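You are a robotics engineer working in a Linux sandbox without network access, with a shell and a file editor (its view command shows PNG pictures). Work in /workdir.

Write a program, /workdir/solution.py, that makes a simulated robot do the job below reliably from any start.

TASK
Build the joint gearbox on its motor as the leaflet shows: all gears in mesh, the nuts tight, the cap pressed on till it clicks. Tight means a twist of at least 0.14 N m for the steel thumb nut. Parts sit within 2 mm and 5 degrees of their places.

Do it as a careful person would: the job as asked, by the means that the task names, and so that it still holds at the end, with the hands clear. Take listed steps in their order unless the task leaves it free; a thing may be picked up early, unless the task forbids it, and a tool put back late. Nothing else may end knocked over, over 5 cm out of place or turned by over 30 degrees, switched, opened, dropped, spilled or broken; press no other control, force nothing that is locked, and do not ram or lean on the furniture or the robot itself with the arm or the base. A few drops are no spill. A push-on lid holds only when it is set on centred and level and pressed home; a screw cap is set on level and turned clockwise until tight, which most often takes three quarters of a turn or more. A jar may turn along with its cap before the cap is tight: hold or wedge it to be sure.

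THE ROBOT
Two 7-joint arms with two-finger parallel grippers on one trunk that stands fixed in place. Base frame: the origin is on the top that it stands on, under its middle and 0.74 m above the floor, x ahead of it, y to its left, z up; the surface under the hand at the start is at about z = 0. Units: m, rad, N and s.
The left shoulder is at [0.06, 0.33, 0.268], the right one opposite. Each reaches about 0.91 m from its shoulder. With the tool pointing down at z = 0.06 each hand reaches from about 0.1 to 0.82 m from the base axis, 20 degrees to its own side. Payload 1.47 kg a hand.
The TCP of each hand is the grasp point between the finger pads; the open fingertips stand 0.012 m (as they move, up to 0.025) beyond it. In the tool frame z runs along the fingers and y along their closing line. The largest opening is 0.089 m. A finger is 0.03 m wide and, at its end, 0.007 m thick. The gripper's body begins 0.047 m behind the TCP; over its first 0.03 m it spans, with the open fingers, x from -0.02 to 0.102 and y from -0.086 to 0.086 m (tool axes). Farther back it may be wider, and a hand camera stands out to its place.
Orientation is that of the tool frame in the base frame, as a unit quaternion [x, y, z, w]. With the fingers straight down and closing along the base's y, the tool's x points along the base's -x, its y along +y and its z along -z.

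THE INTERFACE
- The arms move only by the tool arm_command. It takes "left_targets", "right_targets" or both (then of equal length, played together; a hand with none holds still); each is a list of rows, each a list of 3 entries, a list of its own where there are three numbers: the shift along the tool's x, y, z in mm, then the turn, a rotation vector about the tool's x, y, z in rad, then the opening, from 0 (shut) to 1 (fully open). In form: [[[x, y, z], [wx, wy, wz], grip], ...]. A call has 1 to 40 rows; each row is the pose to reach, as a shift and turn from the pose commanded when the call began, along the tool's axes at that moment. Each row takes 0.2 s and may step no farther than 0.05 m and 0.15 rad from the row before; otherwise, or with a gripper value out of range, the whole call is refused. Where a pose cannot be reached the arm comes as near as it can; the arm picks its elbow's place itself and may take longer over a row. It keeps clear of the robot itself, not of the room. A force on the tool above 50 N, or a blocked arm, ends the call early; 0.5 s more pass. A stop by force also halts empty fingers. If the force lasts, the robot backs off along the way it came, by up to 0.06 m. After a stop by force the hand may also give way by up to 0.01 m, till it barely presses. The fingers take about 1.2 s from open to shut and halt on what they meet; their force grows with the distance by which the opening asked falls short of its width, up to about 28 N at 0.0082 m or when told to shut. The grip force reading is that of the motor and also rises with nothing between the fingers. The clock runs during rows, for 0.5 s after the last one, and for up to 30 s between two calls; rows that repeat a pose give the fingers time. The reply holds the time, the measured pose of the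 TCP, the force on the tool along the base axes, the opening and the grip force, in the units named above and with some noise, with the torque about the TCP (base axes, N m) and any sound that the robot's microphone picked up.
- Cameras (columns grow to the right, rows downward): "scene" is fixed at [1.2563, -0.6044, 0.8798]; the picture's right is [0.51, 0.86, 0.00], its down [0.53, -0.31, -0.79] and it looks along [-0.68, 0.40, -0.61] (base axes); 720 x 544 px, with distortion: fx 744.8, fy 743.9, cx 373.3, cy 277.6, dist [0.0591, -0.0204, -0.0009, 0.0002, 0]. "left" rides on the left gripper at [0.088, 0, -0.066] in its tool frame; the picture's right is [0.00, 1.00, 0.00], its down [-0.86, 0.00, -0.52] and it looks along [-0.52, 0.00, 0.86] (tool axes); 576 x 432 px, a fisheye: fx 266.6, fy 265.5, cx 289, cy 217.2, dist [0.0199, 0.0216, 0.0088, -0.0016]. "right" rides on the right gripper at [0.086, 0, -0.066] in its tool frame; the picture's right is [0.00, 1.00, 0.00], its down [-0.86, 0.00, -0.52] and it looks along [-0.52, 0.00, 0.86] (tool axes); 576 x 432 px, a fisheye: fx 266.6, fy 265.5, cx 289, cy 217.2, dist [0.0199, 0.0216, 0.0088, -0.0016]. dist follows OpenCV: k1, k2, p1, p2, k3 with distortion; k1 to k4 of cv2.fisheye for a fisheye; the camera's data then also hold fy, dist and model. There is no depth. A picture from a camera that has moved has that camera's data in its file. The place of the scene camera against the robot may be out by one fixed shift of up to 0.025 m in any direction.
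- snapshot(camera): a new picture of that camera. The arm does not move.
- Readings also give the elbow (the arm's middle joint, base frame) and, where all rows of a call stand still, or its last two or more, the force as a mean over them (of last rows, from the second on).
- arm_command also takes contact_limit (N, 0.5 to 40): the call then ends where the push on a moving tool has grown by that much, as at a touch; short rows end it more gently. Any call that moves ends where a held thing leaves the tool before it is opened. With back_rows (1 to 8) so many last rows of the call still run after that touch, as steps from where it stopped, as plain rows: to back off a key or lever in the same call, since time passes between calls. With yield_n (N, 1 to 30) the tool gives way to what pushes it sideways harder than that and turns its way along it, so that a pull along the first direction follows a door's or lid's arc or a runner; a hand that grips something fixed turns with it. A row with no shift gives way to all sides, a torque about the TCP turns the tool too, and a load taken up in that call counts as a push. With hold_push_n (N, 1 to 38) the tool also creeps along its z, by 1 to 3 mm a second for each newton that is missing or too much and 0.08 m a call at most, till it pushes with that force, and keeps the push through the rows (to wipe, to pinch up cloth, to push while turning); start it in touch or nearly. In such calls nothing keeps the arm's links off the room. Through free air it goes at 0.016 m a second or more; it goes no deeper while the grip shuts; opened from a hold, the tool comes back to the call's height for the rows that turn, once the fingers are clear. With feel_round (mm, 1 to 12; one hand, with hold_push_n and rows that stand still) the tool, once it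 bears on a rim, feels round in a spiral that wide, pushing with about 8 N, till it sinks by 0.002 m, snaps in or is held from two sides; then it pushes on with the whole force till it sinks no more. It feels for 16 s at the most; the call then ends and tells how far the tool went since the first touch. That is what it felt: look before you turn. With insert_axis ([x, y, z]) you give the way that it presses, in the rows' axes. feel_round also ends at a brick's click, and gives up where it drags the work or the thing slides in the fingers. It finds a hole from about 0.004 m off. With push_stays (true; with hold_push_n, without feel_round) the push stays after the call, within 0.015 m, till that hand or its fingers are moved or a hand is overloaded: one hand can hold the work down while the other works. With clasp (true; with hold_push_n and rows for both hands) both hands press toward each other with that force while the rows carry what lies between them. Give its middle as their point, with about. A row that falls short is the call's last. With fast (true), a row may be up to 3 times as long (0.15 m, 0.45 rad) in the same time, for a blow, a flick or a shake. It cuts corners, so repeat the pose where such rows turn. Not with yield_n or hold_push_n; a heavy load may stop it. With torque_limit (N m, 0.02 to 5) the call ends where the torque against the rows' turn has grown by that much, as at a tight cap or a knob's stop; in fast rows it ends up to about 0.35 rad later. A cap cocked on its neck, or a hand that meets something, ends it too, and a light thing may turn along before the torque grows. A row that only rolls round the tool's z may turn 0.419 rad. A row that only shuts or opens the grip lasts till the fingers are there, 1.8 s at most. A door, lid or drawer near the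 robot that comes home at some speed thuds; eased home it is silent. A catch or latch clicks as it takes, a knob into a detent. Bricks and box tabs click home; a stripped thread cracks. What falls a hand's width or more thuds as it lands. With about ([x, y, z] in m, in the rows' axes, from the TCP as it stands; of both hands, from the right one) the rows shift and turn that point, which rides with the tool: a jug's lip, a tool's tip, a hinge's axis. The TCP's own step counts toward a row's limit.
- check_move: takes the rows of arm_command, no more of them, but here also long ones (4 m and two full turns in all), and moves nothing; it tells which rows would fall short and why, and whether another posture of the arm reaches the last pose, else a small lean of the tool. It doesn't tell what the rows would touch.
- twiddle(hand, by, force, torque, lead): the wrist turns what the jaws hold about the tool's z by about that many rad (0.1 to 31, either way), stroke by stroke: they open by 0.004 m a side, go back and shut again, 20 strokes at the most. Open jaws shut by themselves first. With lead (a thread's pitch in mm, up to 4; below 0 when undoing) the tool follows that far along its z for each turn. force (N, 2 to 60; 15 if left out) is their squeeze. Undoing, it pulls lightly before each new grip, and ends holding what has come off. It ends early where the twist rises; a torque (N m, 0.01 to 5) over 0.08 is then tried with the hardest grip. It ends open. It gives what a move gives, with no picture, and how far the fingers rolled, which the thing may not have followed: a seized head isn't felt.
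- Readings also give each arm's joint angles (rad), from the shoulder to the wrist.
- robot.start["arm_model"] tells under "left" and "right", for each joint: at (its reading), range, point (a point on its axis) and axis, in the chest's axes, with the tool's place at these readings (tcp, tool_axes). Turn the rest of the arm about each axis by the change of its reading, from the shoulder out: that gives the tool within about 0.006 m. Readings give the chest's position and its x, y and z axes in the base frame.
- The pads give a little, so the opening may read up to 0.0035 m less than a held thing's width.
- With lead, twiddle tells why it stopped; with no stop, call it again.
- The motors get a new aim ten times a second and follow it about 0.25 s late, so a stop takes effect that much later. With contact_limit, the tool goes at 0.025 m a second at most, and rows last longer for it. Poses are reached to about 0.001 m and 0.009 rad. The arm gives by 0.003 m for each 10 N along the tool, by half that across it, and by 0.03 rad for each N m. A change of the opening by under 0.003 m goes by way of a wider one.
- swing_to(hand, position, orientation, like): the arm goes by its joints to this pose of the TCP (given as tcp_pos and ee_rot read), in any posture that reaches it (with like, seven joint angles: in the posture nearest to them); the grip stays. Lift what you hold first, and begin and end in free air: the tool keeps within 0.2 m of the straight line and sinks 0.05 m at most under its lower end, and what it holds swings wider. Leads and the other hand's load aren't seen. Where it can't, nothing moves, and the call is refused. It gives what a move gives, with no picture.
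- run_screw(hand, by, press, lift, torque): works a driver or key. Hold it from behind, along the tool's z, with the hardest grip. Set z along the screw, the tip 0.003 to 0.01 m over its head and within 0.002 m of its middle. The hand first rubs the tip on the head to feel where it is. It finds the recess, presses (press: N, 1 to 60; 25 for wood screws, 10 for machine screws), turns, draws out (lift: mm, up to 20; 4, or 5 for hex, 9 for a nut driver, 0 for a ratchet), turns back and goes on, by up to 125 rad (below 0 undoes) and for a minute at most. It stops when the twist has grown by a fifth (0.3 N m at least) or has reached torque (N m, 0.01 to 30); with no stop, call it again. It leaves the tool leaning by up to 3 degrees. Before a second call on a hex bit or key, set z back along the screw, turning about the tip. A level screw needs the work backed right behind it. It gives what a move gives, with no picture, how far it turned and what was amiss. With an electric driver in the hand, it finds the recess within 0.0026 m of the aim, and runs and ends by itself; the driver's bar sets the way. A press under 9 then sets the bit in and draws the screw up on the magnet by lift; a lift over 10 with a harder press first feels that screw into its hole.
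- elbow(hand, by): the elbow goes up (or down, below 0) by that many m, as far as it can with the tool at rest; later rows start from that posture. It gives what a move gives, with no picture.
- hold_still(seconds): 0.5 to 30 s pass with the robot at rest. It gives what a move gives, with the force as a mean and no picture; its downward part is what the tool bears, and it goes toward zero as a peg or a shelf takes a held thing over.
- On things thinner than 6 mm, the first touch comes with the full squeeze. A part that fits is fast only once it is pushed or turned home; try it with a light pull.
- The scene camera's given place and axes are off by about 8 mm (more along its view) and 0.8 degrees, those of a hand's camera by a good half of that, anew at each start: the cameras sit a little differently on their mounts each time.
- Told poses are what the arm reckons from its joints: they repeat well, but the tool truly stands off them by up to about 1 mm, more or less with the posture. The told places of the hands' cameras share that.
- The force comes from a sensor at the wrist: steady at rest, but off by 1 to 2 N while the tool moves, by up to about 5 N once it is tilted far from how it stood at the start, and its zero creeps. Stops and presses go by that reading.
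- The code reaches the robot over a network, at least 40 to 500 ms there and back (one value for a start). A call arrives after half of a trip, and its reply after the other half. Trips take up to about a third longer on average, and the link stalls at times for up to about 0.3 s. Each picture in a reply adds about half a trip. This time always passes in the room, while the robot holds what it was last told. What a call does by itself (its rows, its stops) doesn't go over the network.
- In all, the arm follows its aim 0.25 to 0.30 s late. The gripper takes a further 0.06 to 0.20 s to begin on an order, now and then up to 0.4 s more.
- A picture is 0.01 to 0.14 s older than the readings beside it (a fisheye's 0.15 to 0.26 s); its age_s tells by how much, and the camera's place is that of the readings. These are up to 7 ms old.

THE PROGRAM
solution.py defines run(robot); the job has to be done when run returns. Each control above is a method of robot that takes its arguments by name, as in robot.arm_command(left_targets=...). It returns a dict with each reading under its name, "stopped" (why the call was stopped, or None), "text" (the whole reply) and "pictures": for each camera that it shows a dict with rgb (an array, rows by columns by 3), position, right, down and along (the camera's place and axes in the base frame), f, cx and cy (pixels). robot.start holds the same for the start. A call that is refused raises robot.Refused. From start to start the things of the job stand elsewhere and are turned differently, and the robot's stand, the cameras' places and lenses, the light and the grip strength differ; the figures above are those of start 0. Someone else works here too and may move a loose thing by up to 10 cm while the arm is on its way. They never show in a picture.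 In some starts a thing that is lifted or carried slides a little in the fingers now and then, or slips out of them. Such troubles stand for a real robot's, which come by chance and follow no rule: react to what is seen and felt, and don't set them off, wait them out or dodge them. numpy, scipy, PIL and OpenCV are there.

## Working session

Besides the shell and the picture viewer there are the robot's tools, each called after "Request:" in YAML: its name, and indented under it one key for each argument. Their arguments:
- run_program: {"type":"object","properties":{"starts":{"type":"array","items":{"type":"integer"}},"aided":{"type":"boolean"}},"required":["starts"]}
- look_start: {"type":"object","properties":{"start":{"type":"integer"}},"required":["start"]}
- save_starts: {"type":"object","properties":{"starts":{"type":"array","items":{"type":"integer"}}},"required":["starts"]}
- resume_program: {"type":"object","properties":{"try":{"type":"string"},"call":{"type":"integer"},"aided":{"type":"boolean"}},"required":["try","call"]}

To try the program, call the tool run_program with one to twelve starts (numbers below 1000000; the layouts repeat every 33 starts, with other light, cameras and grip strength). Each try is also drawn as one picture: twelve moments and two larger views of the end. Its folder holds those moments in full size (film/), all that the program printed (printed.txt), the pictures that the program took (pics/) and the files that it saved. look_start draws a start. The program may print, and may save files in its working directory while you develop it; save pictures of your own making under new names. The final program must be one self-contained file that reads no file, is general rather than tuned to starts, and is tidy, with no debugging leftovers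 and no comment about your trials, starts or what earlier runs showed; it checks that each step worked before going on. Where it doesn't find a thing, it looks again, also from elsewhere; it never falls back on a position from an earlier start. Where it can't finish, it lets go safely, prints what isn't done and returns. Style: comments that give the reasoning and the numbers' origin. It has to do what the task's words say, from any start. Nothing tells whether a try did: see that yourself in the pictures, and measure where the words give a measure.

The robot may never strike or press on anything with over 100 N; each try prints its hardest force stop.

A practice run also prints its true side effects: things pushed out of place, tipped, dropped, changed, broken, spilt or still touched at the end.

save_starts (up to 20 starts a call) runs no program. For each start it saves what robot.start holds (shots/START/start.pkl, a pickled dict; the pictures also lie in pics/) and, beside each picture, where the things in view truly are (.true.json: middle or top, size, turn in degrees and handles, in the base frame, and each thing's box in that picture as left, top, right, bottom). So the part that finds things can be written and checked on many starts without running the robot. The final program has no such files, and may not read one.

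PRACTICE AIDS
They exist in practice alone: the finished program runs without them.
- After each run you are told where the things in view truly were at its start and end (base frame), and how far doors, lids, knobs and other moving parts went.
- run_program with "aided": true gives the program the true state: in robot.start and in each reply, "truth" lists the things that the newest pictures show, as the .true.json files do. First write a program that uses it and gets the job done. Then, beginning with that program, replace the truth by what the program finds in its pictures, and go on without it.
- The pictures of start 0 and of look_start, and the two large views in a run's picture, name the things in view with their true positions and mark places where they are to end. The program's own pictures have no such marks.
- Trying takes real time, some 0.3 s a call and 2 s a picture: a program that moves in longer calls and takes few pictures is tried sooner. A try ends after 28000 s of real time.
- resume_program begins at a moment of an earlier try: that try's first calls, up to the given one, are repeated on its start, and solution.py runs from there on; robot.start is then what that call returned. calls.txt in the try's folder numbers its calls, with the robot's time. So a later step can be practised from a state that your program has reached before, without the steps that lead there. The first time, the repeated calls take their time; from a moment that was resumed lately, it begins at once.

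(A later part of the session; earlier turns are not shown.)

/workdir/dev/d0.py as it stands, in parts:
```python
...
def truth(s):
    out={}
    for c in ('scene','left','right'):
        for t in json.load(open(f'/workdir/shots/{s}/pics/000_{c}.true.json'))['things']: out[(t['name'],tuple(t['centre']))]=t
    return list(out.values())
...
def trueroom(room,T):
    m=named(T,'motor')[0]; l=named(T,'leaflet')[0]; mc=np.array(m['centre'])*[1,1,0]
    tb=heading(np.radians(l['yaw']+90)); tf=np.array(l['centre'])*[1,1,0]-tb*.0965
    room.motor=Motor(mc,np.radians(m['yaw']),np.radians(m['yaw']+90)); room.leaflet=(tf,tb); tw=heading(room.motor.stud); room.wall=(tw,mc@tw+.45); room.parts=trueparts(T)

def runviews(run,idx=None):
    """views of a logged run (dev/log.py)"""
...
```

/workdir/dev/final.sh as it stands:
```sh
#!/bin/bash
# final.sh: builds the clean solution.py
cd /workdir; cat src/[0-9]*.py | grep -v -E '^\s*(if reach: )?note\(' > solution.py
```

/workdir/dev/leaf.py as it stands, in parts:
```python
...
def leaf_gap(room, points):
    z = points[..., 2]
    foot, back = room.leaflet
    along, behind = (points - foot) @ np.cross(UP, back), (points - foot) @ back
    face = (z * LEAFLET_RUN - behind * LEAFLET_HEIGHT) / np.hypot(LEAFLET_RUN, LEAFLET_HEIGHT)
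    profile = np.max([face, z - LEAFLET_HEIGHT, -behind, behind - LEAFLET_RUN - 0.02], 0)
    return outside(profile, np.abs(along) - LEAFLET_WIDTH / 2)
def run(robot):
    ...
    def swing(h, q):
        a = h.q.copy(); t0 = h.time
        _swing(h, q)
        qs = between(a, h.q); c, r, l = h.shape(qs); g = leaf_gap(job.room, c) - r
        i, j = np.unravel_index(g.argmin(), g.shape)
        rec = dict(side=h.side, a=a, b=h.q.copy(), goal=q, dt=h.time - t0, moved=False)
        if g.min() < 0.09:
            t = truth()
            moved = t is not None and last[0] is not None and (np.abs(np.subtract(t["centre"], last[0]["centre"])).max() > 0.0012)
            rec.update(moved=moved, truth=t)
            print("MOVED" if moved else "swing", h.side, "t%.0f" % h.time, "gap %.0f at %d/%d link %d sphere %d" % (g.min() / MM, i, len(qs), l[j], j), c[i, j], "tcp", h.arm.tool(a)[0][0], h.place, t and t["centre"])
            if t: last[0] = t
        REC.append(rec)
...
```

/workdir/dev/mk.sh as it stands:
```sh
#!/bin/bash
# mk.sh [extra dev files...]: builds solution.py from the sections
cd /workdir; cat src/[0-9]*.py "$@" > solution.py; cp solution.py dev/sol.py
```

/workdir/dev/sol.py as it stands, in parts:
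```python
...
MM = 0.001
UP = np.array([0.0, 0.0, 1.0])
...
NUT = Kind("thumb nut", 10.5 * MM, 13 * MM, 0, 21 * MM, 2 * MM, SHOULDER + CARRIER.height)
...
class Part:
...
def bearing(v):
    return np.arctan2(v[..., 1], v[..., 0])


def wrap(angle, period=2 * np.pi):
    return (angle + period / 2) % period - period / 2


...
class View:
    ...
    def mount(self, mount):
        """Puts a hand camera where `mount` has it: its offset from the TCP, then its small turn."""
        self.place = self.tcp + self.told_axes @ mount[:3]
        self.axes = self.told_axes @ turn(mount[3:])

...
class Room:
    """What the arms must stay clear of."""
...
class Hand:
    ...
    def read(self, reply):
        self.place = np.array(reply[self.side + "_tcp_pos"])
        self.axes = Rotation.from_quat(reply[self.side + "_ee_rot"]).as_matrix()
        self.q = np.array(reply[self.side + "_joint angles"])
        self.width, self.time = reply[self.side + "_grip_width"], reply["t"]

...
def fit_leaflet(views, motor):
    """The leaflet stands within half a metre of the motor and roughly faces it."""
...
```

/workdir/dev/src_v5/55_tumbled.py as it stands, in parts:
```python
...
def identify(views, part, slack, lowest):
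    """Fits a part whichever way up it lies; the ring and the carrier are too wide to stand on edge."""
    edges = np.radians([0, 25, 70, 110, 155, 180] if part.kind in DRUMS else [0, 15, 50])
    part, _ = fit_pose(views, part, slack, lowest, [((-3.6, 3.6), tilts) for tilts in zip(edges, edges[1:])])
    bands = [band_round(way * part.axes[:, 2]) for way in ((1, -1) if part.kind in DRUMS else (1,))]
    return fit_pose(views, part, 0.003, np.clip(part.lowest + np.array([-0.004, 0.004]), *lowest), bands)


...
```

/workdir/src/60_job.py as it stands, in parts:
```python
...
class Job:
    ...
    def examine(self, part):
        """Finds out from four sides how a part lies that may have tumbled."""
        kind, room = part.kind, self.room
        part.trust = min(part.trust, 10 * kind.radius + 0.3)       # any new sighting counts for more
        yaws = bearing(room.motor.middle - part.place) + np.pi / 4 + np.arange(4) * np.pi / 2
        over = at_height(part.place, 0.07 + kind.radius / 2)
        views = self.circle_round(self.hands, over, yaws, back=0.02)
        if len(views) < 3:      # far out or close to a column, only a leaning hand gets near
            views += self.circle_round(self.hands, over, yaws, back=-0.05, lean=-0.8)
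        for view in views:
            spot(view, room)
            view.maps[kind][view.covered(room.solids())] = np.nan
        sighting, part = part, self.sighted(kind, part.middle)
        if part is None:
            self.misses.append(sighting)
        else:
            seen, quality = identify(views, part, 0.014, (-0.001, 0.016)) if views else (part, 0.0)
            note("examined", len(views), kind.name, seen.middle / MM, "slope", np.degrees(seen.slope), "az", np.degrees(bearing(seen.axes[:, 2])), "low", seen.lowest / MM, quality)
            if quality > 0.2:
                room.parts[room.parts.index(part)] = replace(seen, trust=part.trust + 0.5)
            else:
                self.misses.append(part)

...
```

```bash
cd /workdir; for s in 15 14 26 0; do echo "== $s"; awk '/TEST BEGINS/{p=1} p' runs/042_start$s/notes.txt | grep -v -E "glide" | cut -c1-150 | head -34; done
```

```text
== 15
t132 TEST BEGINS planet gear
t172 examined 3 planet gear [106.1 251.8  10.5] slope 0.03 az -145.76 low -0.98 0.70
t181 style 7 right 54.60
t184 measured right planet gear [106.5 251.5  11.5] -6.38 0.00 0.56
t194 grip planet gear 41.20 [ 0.2 -0.4 -0.1]
t195 gripped [0. 0. 0.] 0.23 0.76
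t206 put down planet gear [219.3 261.2  11.6] lean -1.03 slope 0.30 low 0.02
t231 examined 4 planet gear [219.  261.4  11.2] slope 1.35 az 172.33 low -0.78 0.74
t237 style 1 right 32.60
t240 measured right planet gear [219.1 261.3  11.5] -8.62 0.00 0.63
t250 grip planet gear 18.40 [ 0.1 -0.   0.5]
t251 gripped [ 0.1 -0.   0. ] 0.23 0.59
t260 put down planet gear [261.2 304.1  11.3] lean -0.35 slope 0.18 low -0.26
t284 examined 4 planet gear [261.8 304.7  11. ] slope 0.62 az 22.50 low -0.70 0.81
t289 style 0 right 32.60
t293 measured right planet gear [261.7 304.7  11.5] 8.94 0.00 0.59
t305 grip planet gear 18.40 [ 0.1 -0.   0. ]
t306 gripped [ 0.2 -0.  -0. ] -0.38 0.39
t315 put down planet gear [324.6 283.8  11.7] lean 0.00 slope 0.35 low 0.05
t319 END built 0 real 325 s pics 35
== 14
t123 TEST BEGINS sun gear
t148 examined 2 sun gear [135.9 286.2  11.4] slope 3.10 az -22.94 low -0.94 0.71
t148 no grasp sun gear [135.4 286.4  -0. ]
t148 no grasp sun gear [135.4 286.4  -0. ]
t148 no grasp sun gear [135.4 286.4  -0. ]
t303 no grasp sun gear [135.4 286.4  -0. ]
t303 no grasp sun gear [135.4 286.4  -0. ]
t355 style 0 right 31.80
t358 measured right shaft cap [ 176.6 -158.    11. ] 0.00 0.00 0.88
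t368 grip shaft cap 18.00 [ 0.3 -0.2 -0. ]
t369 gripped [ 0.  -0.   0.1] 0.00 0.50
t399 TEST BEGINS shaft cap
t454 examined 3 shaft cap [112.1 254.8  10.2] slope 1.22 az -41.86 low -0.95 0.30
t459 style 7 right 23.80
t461 measured right shaft cap [112.2 255.   11. ] 0.00 0.00 0.81
t471 grip shaft cap 18.00 [-0.7  0.3  0.1]
t472 gripped [ 1.2 -0.   2. ] 0.00 0.71
t492 put down shaft cap [441.7 -90.2  11.2] lean -1.03 slope 0.53 low 0.13
t519 examined 4 shaft cap [443.4 -91.7  10. ] slope 0.04 az 153.98 low -1.00 0.91
t523 style 0 right 31.80
t526 measured right shaft cap [443.1 -92.2  11. ] 0.00 0.00 0.91
t534 grip shaft cap 17.60 [ 0.1 -0.   0.5]
t536 gripped [-0.2 -0.  -0. ] 0.00 0.94
t546 put down shaft cap [ 471.2 -149.5   11. ] lean -0.00 slope 0.26 low -0.04
t550 END built 0 real 616 s pics 55
== 26
t122 TEST BEGINS planet gear
t182 examined 4 planet gear [ 90.8 243.8  12. ] slope 4.18 az -84.72 low -0.93 0.55
t187 style 3 right 32.60
t189 measured right planet gear [ 90.4 243.8  11.5] 5.19 0.00 0.58
t192 style 7 right 54.60
t195 measured right planet gear [ 90.2 243.4  11.5] 6.56 0.00 0.63
t204 grip planet gear 41.20 [0.5 0.3 0.1]
t205 gripped [-0.1 -0.  -0.2] -0.70 0.79
t221 put down planet gear [ 449.2 -130.2   11.7] lean -1.03 slope 0.14 low 0.13
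t246 examined 4 planet gear [ 449.3 -130.9   11.4] slope 0.20 az 100.94 low -0.18 0.82
t250 style 0 right 32.60
t252 measured right planet gear [ 449.2 -130.8   11.5] -6.75 0.00 0.67
t260 grip planet gear 18.40 [-0.6 -0.4  0.3]
t261 gripped [-0.1 -0.   0. ] 0.75 0.57
t268 put down planet gear [448.8 -70.5  11.2] lean 0.00 slope 0.00 low -0.30
t279 style 0 right 34.60
t281 measured right thumb nut [113.1 118.    6.5] 0.00 0.00 0.91
t290 grip thumb nut 21.20 [ 0.3 -0.4 -0.6]
t291 gripped [ 0.1 -0.   0.2] 0.00 0.99
t312 TEST BEGINS thumb nut
t338 examined 2 thumb nut [105.2 251.1  16.2] slope 171.59 az 129.52 low 8.26 0.98
t338 no grasp thumb nut [105.8 250.4  22.6]
t375 examined 4 thumb nut [423.6  40.7   6. ] slope 1.13 az 96.17 low -0.67 0.88
t379 style 0 left 35.00
t382 measured left thumb nut [423.5  40.9   6.5] 0.00 0.00 0.94
t390 grip thumb nut 20.40 [ 0.3  0.1 -0.1]
t391 gripped [-0.1  0.   0. ] 0.00 0.95
t408 put down thumb nut [512.3 469.1   6.5] lean 0.00 slope 0.27 low -0.03
t411 END built 0 real 425 s pics 42
== 0
t118 TEST BEGINS planet gear
t152 examined 3 planet gear [ 122.4 -268.4   10.6] slope 0.10 az 84.33 low -0.97 0.69
t152 no grasp planet gear [ 122.4 -268.4   -0.9]
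t181 examined 4 planet gear [ 207.6 -220.6   11.6] slope 0.26 az -104.67 low -0.04 0.70
t185 style 0 left 32.60
t188 measured left planet gear [ 207.7 -220.9   11.5] -0.31 0.00 0.62
t196 grip planet gear 18.90 [0.1 0.2 0. ]
t198 gripped [-0.2 -0.  -0. ] -0.05 0.46
t206 put down planet gear [ 220.  -120.1   11.4] lean -0.00 slope 0.06 low -0.12
t214 style 0 left 34.60
t216 measured left thumb nut [613.7 -91.5   6.5] 0.00 0.00 0.92
t226 grip thumb nut 20.80 [-0.5  0.8 -0.2]
t227 gripped [0.  0.  0.1] 0.00 1.00
t258 TEST BEGINS thumb nut
t274 examined 2 thumb nut [  75.2 -237.2   16.9] slope 164.10 az -93.73 low 7.81 0.48
t274 no grasp thumb nut [  75.3 -235.4   23.1]
t300 examined 4 thumb nut [740.2 -85.7   6. ] slope 2.20 az -169.94 low -0.72 0.92
t305 style 0 right 35.00
t308 measured right thumb nut [739.9 -85.9   6.5] 0.00 0.00 0.96
t310 style 1 right 35.00
t313 measured right thumb nut [740.  -86.3   6.5] 0.00 0.00 0.97
t321 grip thumb nut 20.50 [0.1 0.7 0.3]
t322 gripped [-0.5 -0.  -0.2] 0.00 0.97
t334 put down thumb nut [ 520.3 -241.     6.2] lean -0.35 slope 0.13 low -0.31
t357 examined 4 thumb nut [ 520.4 -241.2    5.7] slope 0.86 az 85.05 low -0.93 0.87
t361 style 0 right 35.00
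t364 measured right thumb nut [ 520.4 -241.3    6.5] 0.00 0.00 0.94
t372 grip thumb nut 20.80 [-0.4 -0.1  0.2]
t374 gripped [ 0.2 -0.   0. ] 0.00 0.97
t382 put down thumb nut [ 459.8 -240.8    6.8] lean -0.00 slope 0.24 low 0.27
t386 END built 0 real 401 s pics 45
```

```bash
cd /workdir; sed -n '/^def identify/,/^def /p' src/55_tumbled.py; dev/mk.sh; cd dev; cat > q20.py <<'E'
from d0 import *
for run,pl in (("042_start26",(0.105,0.252)),("042_start0",(0.075,-0.238))):
    D=pickle.load(open(f'/workdir/runs/{run}/log.pkl','rb'))
    idx=[i for i,e in enumerate(D['log']) if 'examine' in e['who'] and np.hypot(*(np.array(e['pic']['position'][:2])-pl))<0.16 and e['last']['t']>250]
    room,H,V=runviews(run,idx[:2]); print(run,idx,[v.place for v in V])
    for top in (0.016,0.003):
        p,q=identify(V,Part(NUT,np.r_[pl,0]+[.002,.002,0]),0.014,(-0.001,top)); print(top,p.middle/MM,np.degrees(p.slope),p.lowest/MM,q)
E
python q20.py
```

```text
def identify(views, part, slack, lowest):
    """Fits a part whichever way up it lies; the ring and the carrier are too wide to stand on edge."""
    edges = np.radians([0, 25, 70, 110, 155, 180] if part.kind in DRUMS else [0, 15, 50])
    part, _ = fit_pose(views, part, slack, lowest, [((-3.6, 3.6), tilts) for tilts in zip(edges, edges[1:])])
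    bands = [band_round(way * part.axes[:, 2]) for way in ((1, -1) if part.kind in DRUMS else (1,))]
    return fit_pose(views, part, 0.003, np.clip(part.lowest + np.array([-0.004, 0.004]), *lowest), bands)


def track(view, part):
042_start26 [34, 35] [array([0.131, 0.233, 0.181]), array([0.122, 0.223, 0.181])]
0.016 [105.237 251.138  16.32 ] 172.5626852132409 8.541201967207357 0.9880246582014603
0.003 [104.147 251.64   10.394] 10.646133687371709 2.860657605284355 1.0739875083142856
042_start0 [31] [array([ 0.087, -0.188,  0.189])]
0.016 [  75.296 -237.282   16.625] 164.3341031702648 7.584692307866847 0.9640035672499258
0.003 [  74.886 -238.465   12.13 ] 163.5827000514708 2.9834761028133365 0.9918290202977155
```

```bash
cd /workdir; python - <<'E'
def sub(f,a,b):
    s=open(f).read(); assert s.count(a)==1,(f,a); open(f,'w').write(s.replace(a,b))
sub('src/60_job.py','''            seen, quality = identify(views, part, 0.014, (-0.001, 0.016)) if views else (part, 0.0)
''','''            # It may lie on the motor's foot or on another part, but telling that takes three views.
            highest = 0.016 if len(views) > 2 else max(kind.bases) + 0.001
            seen, quality = identify(views, part, 0.014, (-0.001, highest)) if views else (part, 0.0)
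''')
E
dev/mk.sh; cd dev; sed -i 's/(0.016,0.003)/(0.001,)/; s/<0.16 and/<0.2 and/' q20.py; (python q20.py > q20.txt 2>&1; OMP_NUM_THREADS=1 python fake.py $(seq 0 2 32) > fake_0.txt 2>&1) & OMP_NUM_THREADS=1 python fake.py $(seq 1 2 32) > fake_1.txt 2>&1; wait; cat q20.txt; cat fake_[01].txt | grep -c "built 10"; cat fake_[01].txt | grep -E "TROUBLE|FATAL|LINE|Error"; cat fake_[01].txt | grep -v "is built" | sort -n | awk '{print $1, $15,$16,$17,$18,$19}' | sed 's/rooms.*//' | tr '\n' ' '
```

```text
042_start26 [34, 35] [array([0.131, 0.233, 0.181]), array([0.122, 0.223, 0.181])]
0.001 [103.824 252.18    8.627] 12.088671097859615 0.9722704378998733 1.0867070708074857
042_start0 [30, 31] [array([ 0.121, -0.058,  0.151]), array([ 0.087, -0.188,  0.189])]
0.001 [  74.483 -239.578    8.919] 16.310021863504016 0.9396419820400531 0.5061307678042296
33
0 llllllrrrrr ['1']  1 llrlllrrrrr ['1']  2 llllllllllll ['1', '2']  3 rrrrrllllrrllll ['2', '1', '2', '1', 4 rrrllllrrrrr ['1', '1']  5 llllrrllllrrr ['1', '2', '1']  6 lllrrrrrrrrr ['1', '1']  7 lllrlllllrl ['2']  8 lllllllllrrl ['1', '1']  9 llrlllllrrrr ['1', '1']  10 rlrllrlllll ['1']  11 rrllllllrll ['1']  12 lrrllllrrrr ['1']  13 llrrrrrrlrrrr ['1', '1', '1']  14 rrllrrrlll []  15 rlrrllllllllll ['1', '1', '1', '1'] 16 rrrrlllrrr []  17 llrllrrrrrr ['2']  18 lllllllllllllr ['1', '1', '1', '1'] 19 rrllrrrrlll ['1']  20 lrrrlrrrrr []  21 lllllllllll ['1']  22 rrrrrrrrrrrr ['1', '1']  23 lllllllrrlll ['2', '1']  24 llllllllllrr ['1', '2']  25 rrlrrllllll ['2']  26 llrlllllllrr ['2', '1']  27 lllllllllrr ['1']  28 lrlrrllrrrll ['1', '1']  29 llrrlllrlllll ['1', '1', '2']  30 rrrlllllllll ['1', '2']  31 llllllrrrrrrr ['1', '1', '1']  32 llllllllllrr ['1', '2']  
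```

```bash
cd /workdir/dev; cat > v8.py <<'E'
from d0 import *
import glob
for run in sorted(glob.glob('/workdir/runs/042_*'))+sorted(glob.glob('/workdir/runs/035_*'))[:6]:
    run=run.split('/')[-1]
    D=pickle.load(open(f'/workdir/runs/{run}/log.pkl','rb'))
    idx=[i for i,e in enumerate(D['log'][:24]) if 'learn' in e['who']][-6:]
    mounts=[e['mount'] for e in D['log'][idx[-1]+1:] if e['cam']==D['log'][idx[-1]]['cam']]
    room,H,V=runviews(run,idx)
    if mounts:
        for v in V: v.mount(mounts[0])
    tr=Room(); trueroom(tr,truth(int(run.split('start')[1])%33))
    (foot,back),tw,ql=fit_leaflet(V,tr.motor); e=foot-tr.leaflet[0]
    print(run,len(V),'ql %.2f behind %.0f along %.0f turn %.1f'%(ql,e@back/MM,e@np.cross(UP,back)/MM,np.degrees(wrap(bearing(back)-bearing(tr.leaflet[1])))),flush=True)
E
timeout 200 python v8.py
```

```text
042_start0 6 ql 0.32 behind 1 along -3 turn 0.2
042_start14 6 ql 0.51 behind 0 along 2 turn -0.1
042_start15 6 ql 0.40 behind -0 along -0 turn -0.1
042_start26 6 ql 0.44 behind 1 along 0 turn -1.1
035_start46 6 ql 0.44 behind -0 along 2 turn -0.1
035_start56 6 ql 0.42 behind -1 along -1 turn 1.1
035_start59 6 ql 0.41 behind 1 along 0 turn -0.7
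035_start60 6 ql 0.34 behind 0 along 1 turn 0.4
035_start61 6 ql 0.31 behind 1 along 1 turn 0.3
035_start63 6 ql 0.28 behind 4 along -2 turn -0.9
```

```bash
cd /workdir; sed -i 's/behind - LEAFLET_RUN - 0.02/behind - LEAFLET_DEPTH/; s/if g.min() < 0.09:/if g.min() < 0.02:/' dev/leaf.py; dev/mk.sh dev/leaf.py; python -c "import solution"
```

```text
(no output)
```

Request:
run_program:
  starts: [1014,1005,59]
  aided: true

```text
start 1014: the program ran to its end; ended at 230 s after 105 calls; force stops 0; side effects: none; picture: runs/043_start1014/film.png
truly, at the start (base frame, m): ring gear middle [0.15, -0.023, 0.009], turned -57.0 degrees; planet gear middle [0.157, -0.183, 0.012], turned 70.0 degrees; planet gear middle [0.558, -0.148, 0.012], turned 74.0 degrees; planet gear middle [0.386, 0.018, 0.012], turned -139.0 degrees; sun gear middle [0.396, -0.114, 0.012], turned -69.0 degrees; carrier plate middle [0.765, 0.058, 0.017], turned -1.0 degrees; steel thumb nut middle [0.724, -0.166, 0.007], turned 27.0 degrees; steel thumb nut middle [0.686, 0.025, 0.007], turned 16.0 degrees; steel thumb nut middle [0.81, -0.049, 0.007], turned -149.0 degrees; shaft cap middle [0.664, -0.112, 0.011], turned -114.0 degrees; joint motor middle [0.53, 0.03, 0.047], turned 0.0 degrees; gearbox leaflet middle [0.592, 0.254, 0.133], turned -6.0 degrees
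truly, at the end (base frame, m): ring gear middle [0.15, -0.023, 0.009], turned -57.0 degrees; planet gear middle [0.157, -0.183, 0.012], turned 70.0 degrees; planet gear middle [0.558, -0.148, 0.012], turned 74.0 degrees; planet gear middle [0.386, 0.018, 0.012], turned -139.0 degrees; sun gear middle [0.396, -0.114, 0.012], turned -69.0 degrees; carrier plate middle [0.765, 0.058, 0.017], turned -1.0 degrees; steel thumb nut middle [0.724, -0.166, 0.007], turned 27.0 degrees; steel thumb nut middle [0.686, 0.025, 0.007], turned 16.0 degrees; steel thumb nut middle [0.81, -0.049, 0.007], turned -149.0 degrees; shaft cap middle [0.664, -0.112, 0.011], turned -114.0 degrees; round wooden block middle [0.765, 0.051, 0.007], turned -103.0 degrees; joint motor middle [0.53, 0.03, 0.047], turned 0.0 degrees; gearbox leaflet middle [0.592, 0.254, 0.133], turned -6.0 degrees
leaflet {'name': 'gearbox leaflet', 'centre': [0.592, 0.254, 0.133], 'size': [0.42, 0.193, 0.265], 'yaw': -6.0, 'tilt': 0, 'foot_top_z': [0.0, 0.265]} (array([0.581, 0.158, 0.   ]), array([0.117, 0.993, 0.   ]))
swing left t112 gap 19 at 32/33 link 8 sphere 66 [0.578 0.26  0.241] tcp [0.686 0.184 0.249] [0.53  0.249 0.25 ] [0.592, 0.254, 0.133]
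swing left t114 gap 19 at 0/4 link 8 sphere 66 [0.578 0.26  0.241] tcp [0.53  0.249 0.25 ] [0.529 0.249 0.28 ] [0.592, 0.254, 0.133]

start 1005: the program ran to its end; ended at 269 s after 127 calls; force stops 0; side effects: none; picture: runs/043_start1005/film.png
truly, at the start (base frame, m): ring gear middle [0.435, 0.145, 0.009], turned -46.0 degrees; planet gear middle [0.48, 0.416, 0.012], turned 163.0 degrees; planet gear middle [0.179, 0.225, 0.012], turned -7.0 degrees; planet gear middle [0.53, 0.267, 0.012], turned -141.0 degrees; sun gear middle [0.398, 0.443, 0.012], turned 44.0 degrees; carrier plate middle [0.234, -0.158, 0.017], turned -134.0 degrees; steel thumb nut middle [0.127, 0.014, 0.007], turned 110.0 degrees; steel thumb nut middle [0.027, -0.101, 0.007], turned 86.0 degrees; steel thumb nut middle [0.164, -0.248, 0.007], turned 172.0 degrees; shaft cap middle [0.228, -0.059, 0.011], turned 79.0 degrees; gearbox leaflet middle [0.571, -0.063, 0.133], turned -151.0 degrees; joint motor middle [0.283, 0.028, 0.047], turned -135.0 degrees; round wooden block middle [0.229, -0.154, 0.007], turned 124.0 degrees
truly, at the end (base frame, m): ring gear middle [0.435, 0.145, 0.009], turned -46.0 degrees; planet gear middle [0.48, 0.416, 0.012], turned 163.0 degrees; planet gear middle [0.179, 0.225, 0.012], turned -7.0 degrees; planet gear middle [0.53, 0.267, 0.012], turned -141.0 degrees; sun gear middle [0.398, 0.443, 0.012], turned 44.0 degrees; carrier plate middle [0.234, -0.158, 0.017], turned -134.0 degrees; steel thumb nut middle [0.127, 0.014, 0.007], turned 110.0 degrees; steel thumb nut middle [0.027, -0.101, 0.007], turned 86.0 degrees; steel thumb nut middle [0.164, -0.248, 0.007], turned 172.0 degrees; shaft cap middle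 [0.228, -0.059, 0.011], turned 79.0 degrees; gearbox leaflet middle [0.571, -0.063, 0.133], turned -151.0 degrees; joint motor middle [0.283, 0.028, 0.047], turned -135.0 degrees; round wooden block middle [0.229, -0.154, 0.007], turned 124.0 degrees
leaflet {'name': 'gearbox leaflet', 'centre': [0.571, -0.063, 0.133], 'size': [0.42, 0.193, 0.265], 'yaw': -151.0, 'tilt': 0, 'foot_top_z': [0.0, 0.265]} (array([0.523, 0.018, 0.   ]), array([ 0.472, -0.882,  0.   ]))
swing left t130 gap 17 at 8/12 link 8 sphere 54 [ 0.445 -0.145  0.248] tcp [ 0.283 -0.191  0.276] [ 0.437 -0.128  0.25 ] [0.571, -0.063, 0.133]
swing left t132 gap 19 at 0/4 link 8 sphere 54 [ 0.485 -0.118  0.241] tcp [ 0.437 -0.127  0.25 ] [ 0.438 -0.127  0.281] [0.571, -0.063, 0.133]
swing left t136 gap 18 at 7/19 link 8 sphere 54 [ 0.542 -0.1    0.261] tcp [ 0.438 -0.127  0.281] [0.583 0.028 0.25 ] [0.571, -0.063, 0.133]
swing right t258 gap 6 at 23/24 link 8 sphere 72 [ 0.407 -0.24   0.263] tcp [ 0.225 -0.236  0.461] [ 0.36  -0.261  0.25 ] [0.571, -0.063, 0.133]
swing right t261 gap 6 at 0/32 link 8 sphere 72 [ 0.407 -0.24   0.263] tcp [ 0.36  -0.261  0.249] [ 0.224 -0.424  0.46 ] None
swing left t269 gap 8 at 41/42 link 8 sphere 58 [ 0.483 -0.133  0.242] tcp [ 0.165 -0.026  0.358] [ 0.513 -0.094  0.251] [0.571, -0.063, 0.133]

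start 59: the program ran to its end; ended at 243 s after 105 calls; force stops 0; side effects: none; picture: runs/043_start59/film.png
truly, at the start (base frame, m): ring gear middle [0.359, 0.391, 0.009], turned -172.0 degrees; planet gear middle [0.159, 0.332, 0.012], turned 31.0 degrees; planet gear middle [0.187, 0.204, 0.012], turned -26.0 degrees; planet gear middle [0.203, 0.11, 0.012], turned 88.0 degrees; sun gear middle [0.202, 0.466, 0.012], turned -58.0 degrees; carrier plate middle [0.333, -0.054, 0.017], turned -74.0 degrees; steel thumb nut middle [0.113, 0.118, 0.007], turned 168.0 degrees; steel thumb nut middle [0.424, 0.041, 0.007], turned -22.0 degrees; steel thumb nut middle [0.205, -0.2, 0.007], turned 32.0 degrees; shaft cap middle [0.269, 0.046, 0.011], turned 151.0 degrees; gearbox leaflet middle [0.608, 0.117, 0.133], turned -85.0 degrees; joint motor middle [0.33, 0.17, 0.047], turned -90.0 degrees; round wooden block middle [0.326, -0.056, 0.007], turned -176.0 degrees
truly, at the end (base frame, m): ring gear middle [0.359, 0.391, 0.009], turned -172.0 degrees; planet gear middle [0.159, 0.332, 0.012], turned 31.0 degrees; planet gear middle [0.187, 0.204, 0.012], turned -26.0 degrees; planet gear middle [0.203, 0.11, 0.012], turned 88.0 degrees; sun gear middle [0.202, 0.466, 0.012], turned -58.0 degrees; carrier plate middle [0.333, -0.054, 0.017], turned -74.0 degrees; steel thumb nut middle [0.113, 0.118, 0.007], turned 168.0 degrees; steel thumb nut middle [0.424, 0.041, 0.007], turned -22.0 degrees; steel thumb nut middle [0.205, -0.2, 0.007], turned 32.0 degrees; shaft cap middle [0.269, 0.046, 0.011], turned 151.0 degrees; gearbox leaflet middle [0.608, 0.117, 0.133], turned -85.0 degrees; hurdle post middle [0.35, -0.628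, 0.069], turned -90.0 degrees; round wooden block middle [0.326, -0.056, 0.007], turned -176.0 degrees; joint motor middle [0.33, 0.17, 0.047], turned -90.0 degrees; black lab book middle [0.58, -0.61, 0.007], turned -87.0 degrees; hurdle post middle [0.35, -0.692, 0.069], turned -90.0 degrees
leaflet {'name': 'gearbox leaflet', 'centre': [0.608, 0.117, 0.133], 'size': [0.42, 0.193, 0.265], 'yaw': -85.0, 'tilt': 0, 'foot_top_z': [0.0, 0.265]} (array([0.513, 0.109, 0.   ]), array([0.997, 0.075, 0.   ]))
swing left t242 gap 16 at 39/40 link 8 sphere 70 [0.623 0.055 0.241] tcp [0.466 0.221 0.34 ] [0.589 0.02  0.251] [0.608, 0.117, 0.133]
```

```bash
cd /workdir; dev/final.sh; cp solution.py dev/final_v2.py; python -c "import solution"; diff dev/final_v1.py solution.py; awk 'length>120' solution.py | wc -l; grep -c -E "note\(|open\(|pickle" solution.py; wc -l solution.py
```

```text
33c33,34
< LEAFLET_WIDTH, LEAFLET_RUN, LEAFLET_HEIGHT = 0.42, 0.175, 0.265     # a sheet that leans back
---
> LEAFLET_WIDTH, LEAFLET_RUN, LEAFLET_HEIGHT = 0.42, 0.14, 0.265      # an A3 sheet that leans back
> LEAFLET_DEPTH = 0.195                               # the foot that is folded back under it
495c496
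<         profile = np.max([face, z - LEAFLET_HEIGHT, -behind, behind - LEAFLET_RUN - 0.02], 0)
---
>         profile = np.max([face, z - LEAFLET_HEIGHT, -behind, behind - LEAFLET_DEPTH], 0)
511c512
<         profile = [(-0.008, 0), (LEAFLET_RUN, LEAFLET_HEIGHT + 0.012), (LEAFLET_RUN + 0.05, 0)]
---
>         profile = [(-0.008, 0), (LEAFLET_RUN, LEAFLET_HEIGHT + 0.012), (LEAFLET_DEPTH + 0.03, 0)]
548c549
< KEEP_OUT = 0.08         # check_move lets fingers no nearer than this to the axis of an arm's column
---
> KEEP_OUT = (0.024, 0.035), (0.073, 0.08)    # heights, and how near check_move lets fingers to a column's axis there
722,724c723,724
<         for hand in (self, self.other):
<             column = apart(centres[:, fingers], hand.arm.shoulder) - KEEP_OUT
<             gaps[:, fingers] = np.minimum(gaps[:, fingers], column)
---
>         column = np.minimum(*(apart(centres[:, fingers], hand.arm.shoulder) for hand in (self, self.other)))
>         gaps[:, fingers] = np.minimum(gaps[:, fingers], column - np.interp(centres[:, fingers, 2], *KEEP_OUT))
1360c1360
< def top_grasps(part, lean, offset=0.0):
---
> def top_grasps(part, lean, offset=0.0, low=False):
1362,1363c1362,1365
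<     wide it is there. `offset` moves it off the middle of the pads."""
<     kind, width, tips = part.kind, part.kind.width, part.kind.tips
---
>     wide it is there. `offset` moves it off the middle of the pads. `low` takes it by its widest drum,
>     from just over the table, where the fingers are let nearest to the robot's columns."""
>     kind = part.kind
>     width, tips = (2 * DRUMS[kind][0, 0], 0.001) if low else (kind.width, kind.tips)
1427c1429,1431
<     if part.kind in DRUMS and not part.standing:
---
>     if part.kind in DRUMS and part.standing:
>         styles += [top_grasps(part, LEAN_LIMITS[0], low=True)]
>     elif part.kind in DRUMS:
1592c1596,1598
<             seen, quality = identify(views, part, 0.014, (-0.001, 0.016)) if views else (part, 0.0)
---
>             # It may lie on the motor's foot or on another part, but telling that takes three views.
>             highest = 0.016 if len(views) > 2 else max(kind.bases) + 0.001
>             seen, quality = identify(views, part, 0.014, (-0.001, highest)) if views else (part, 0.0)
0
0
2080 solution.py
```

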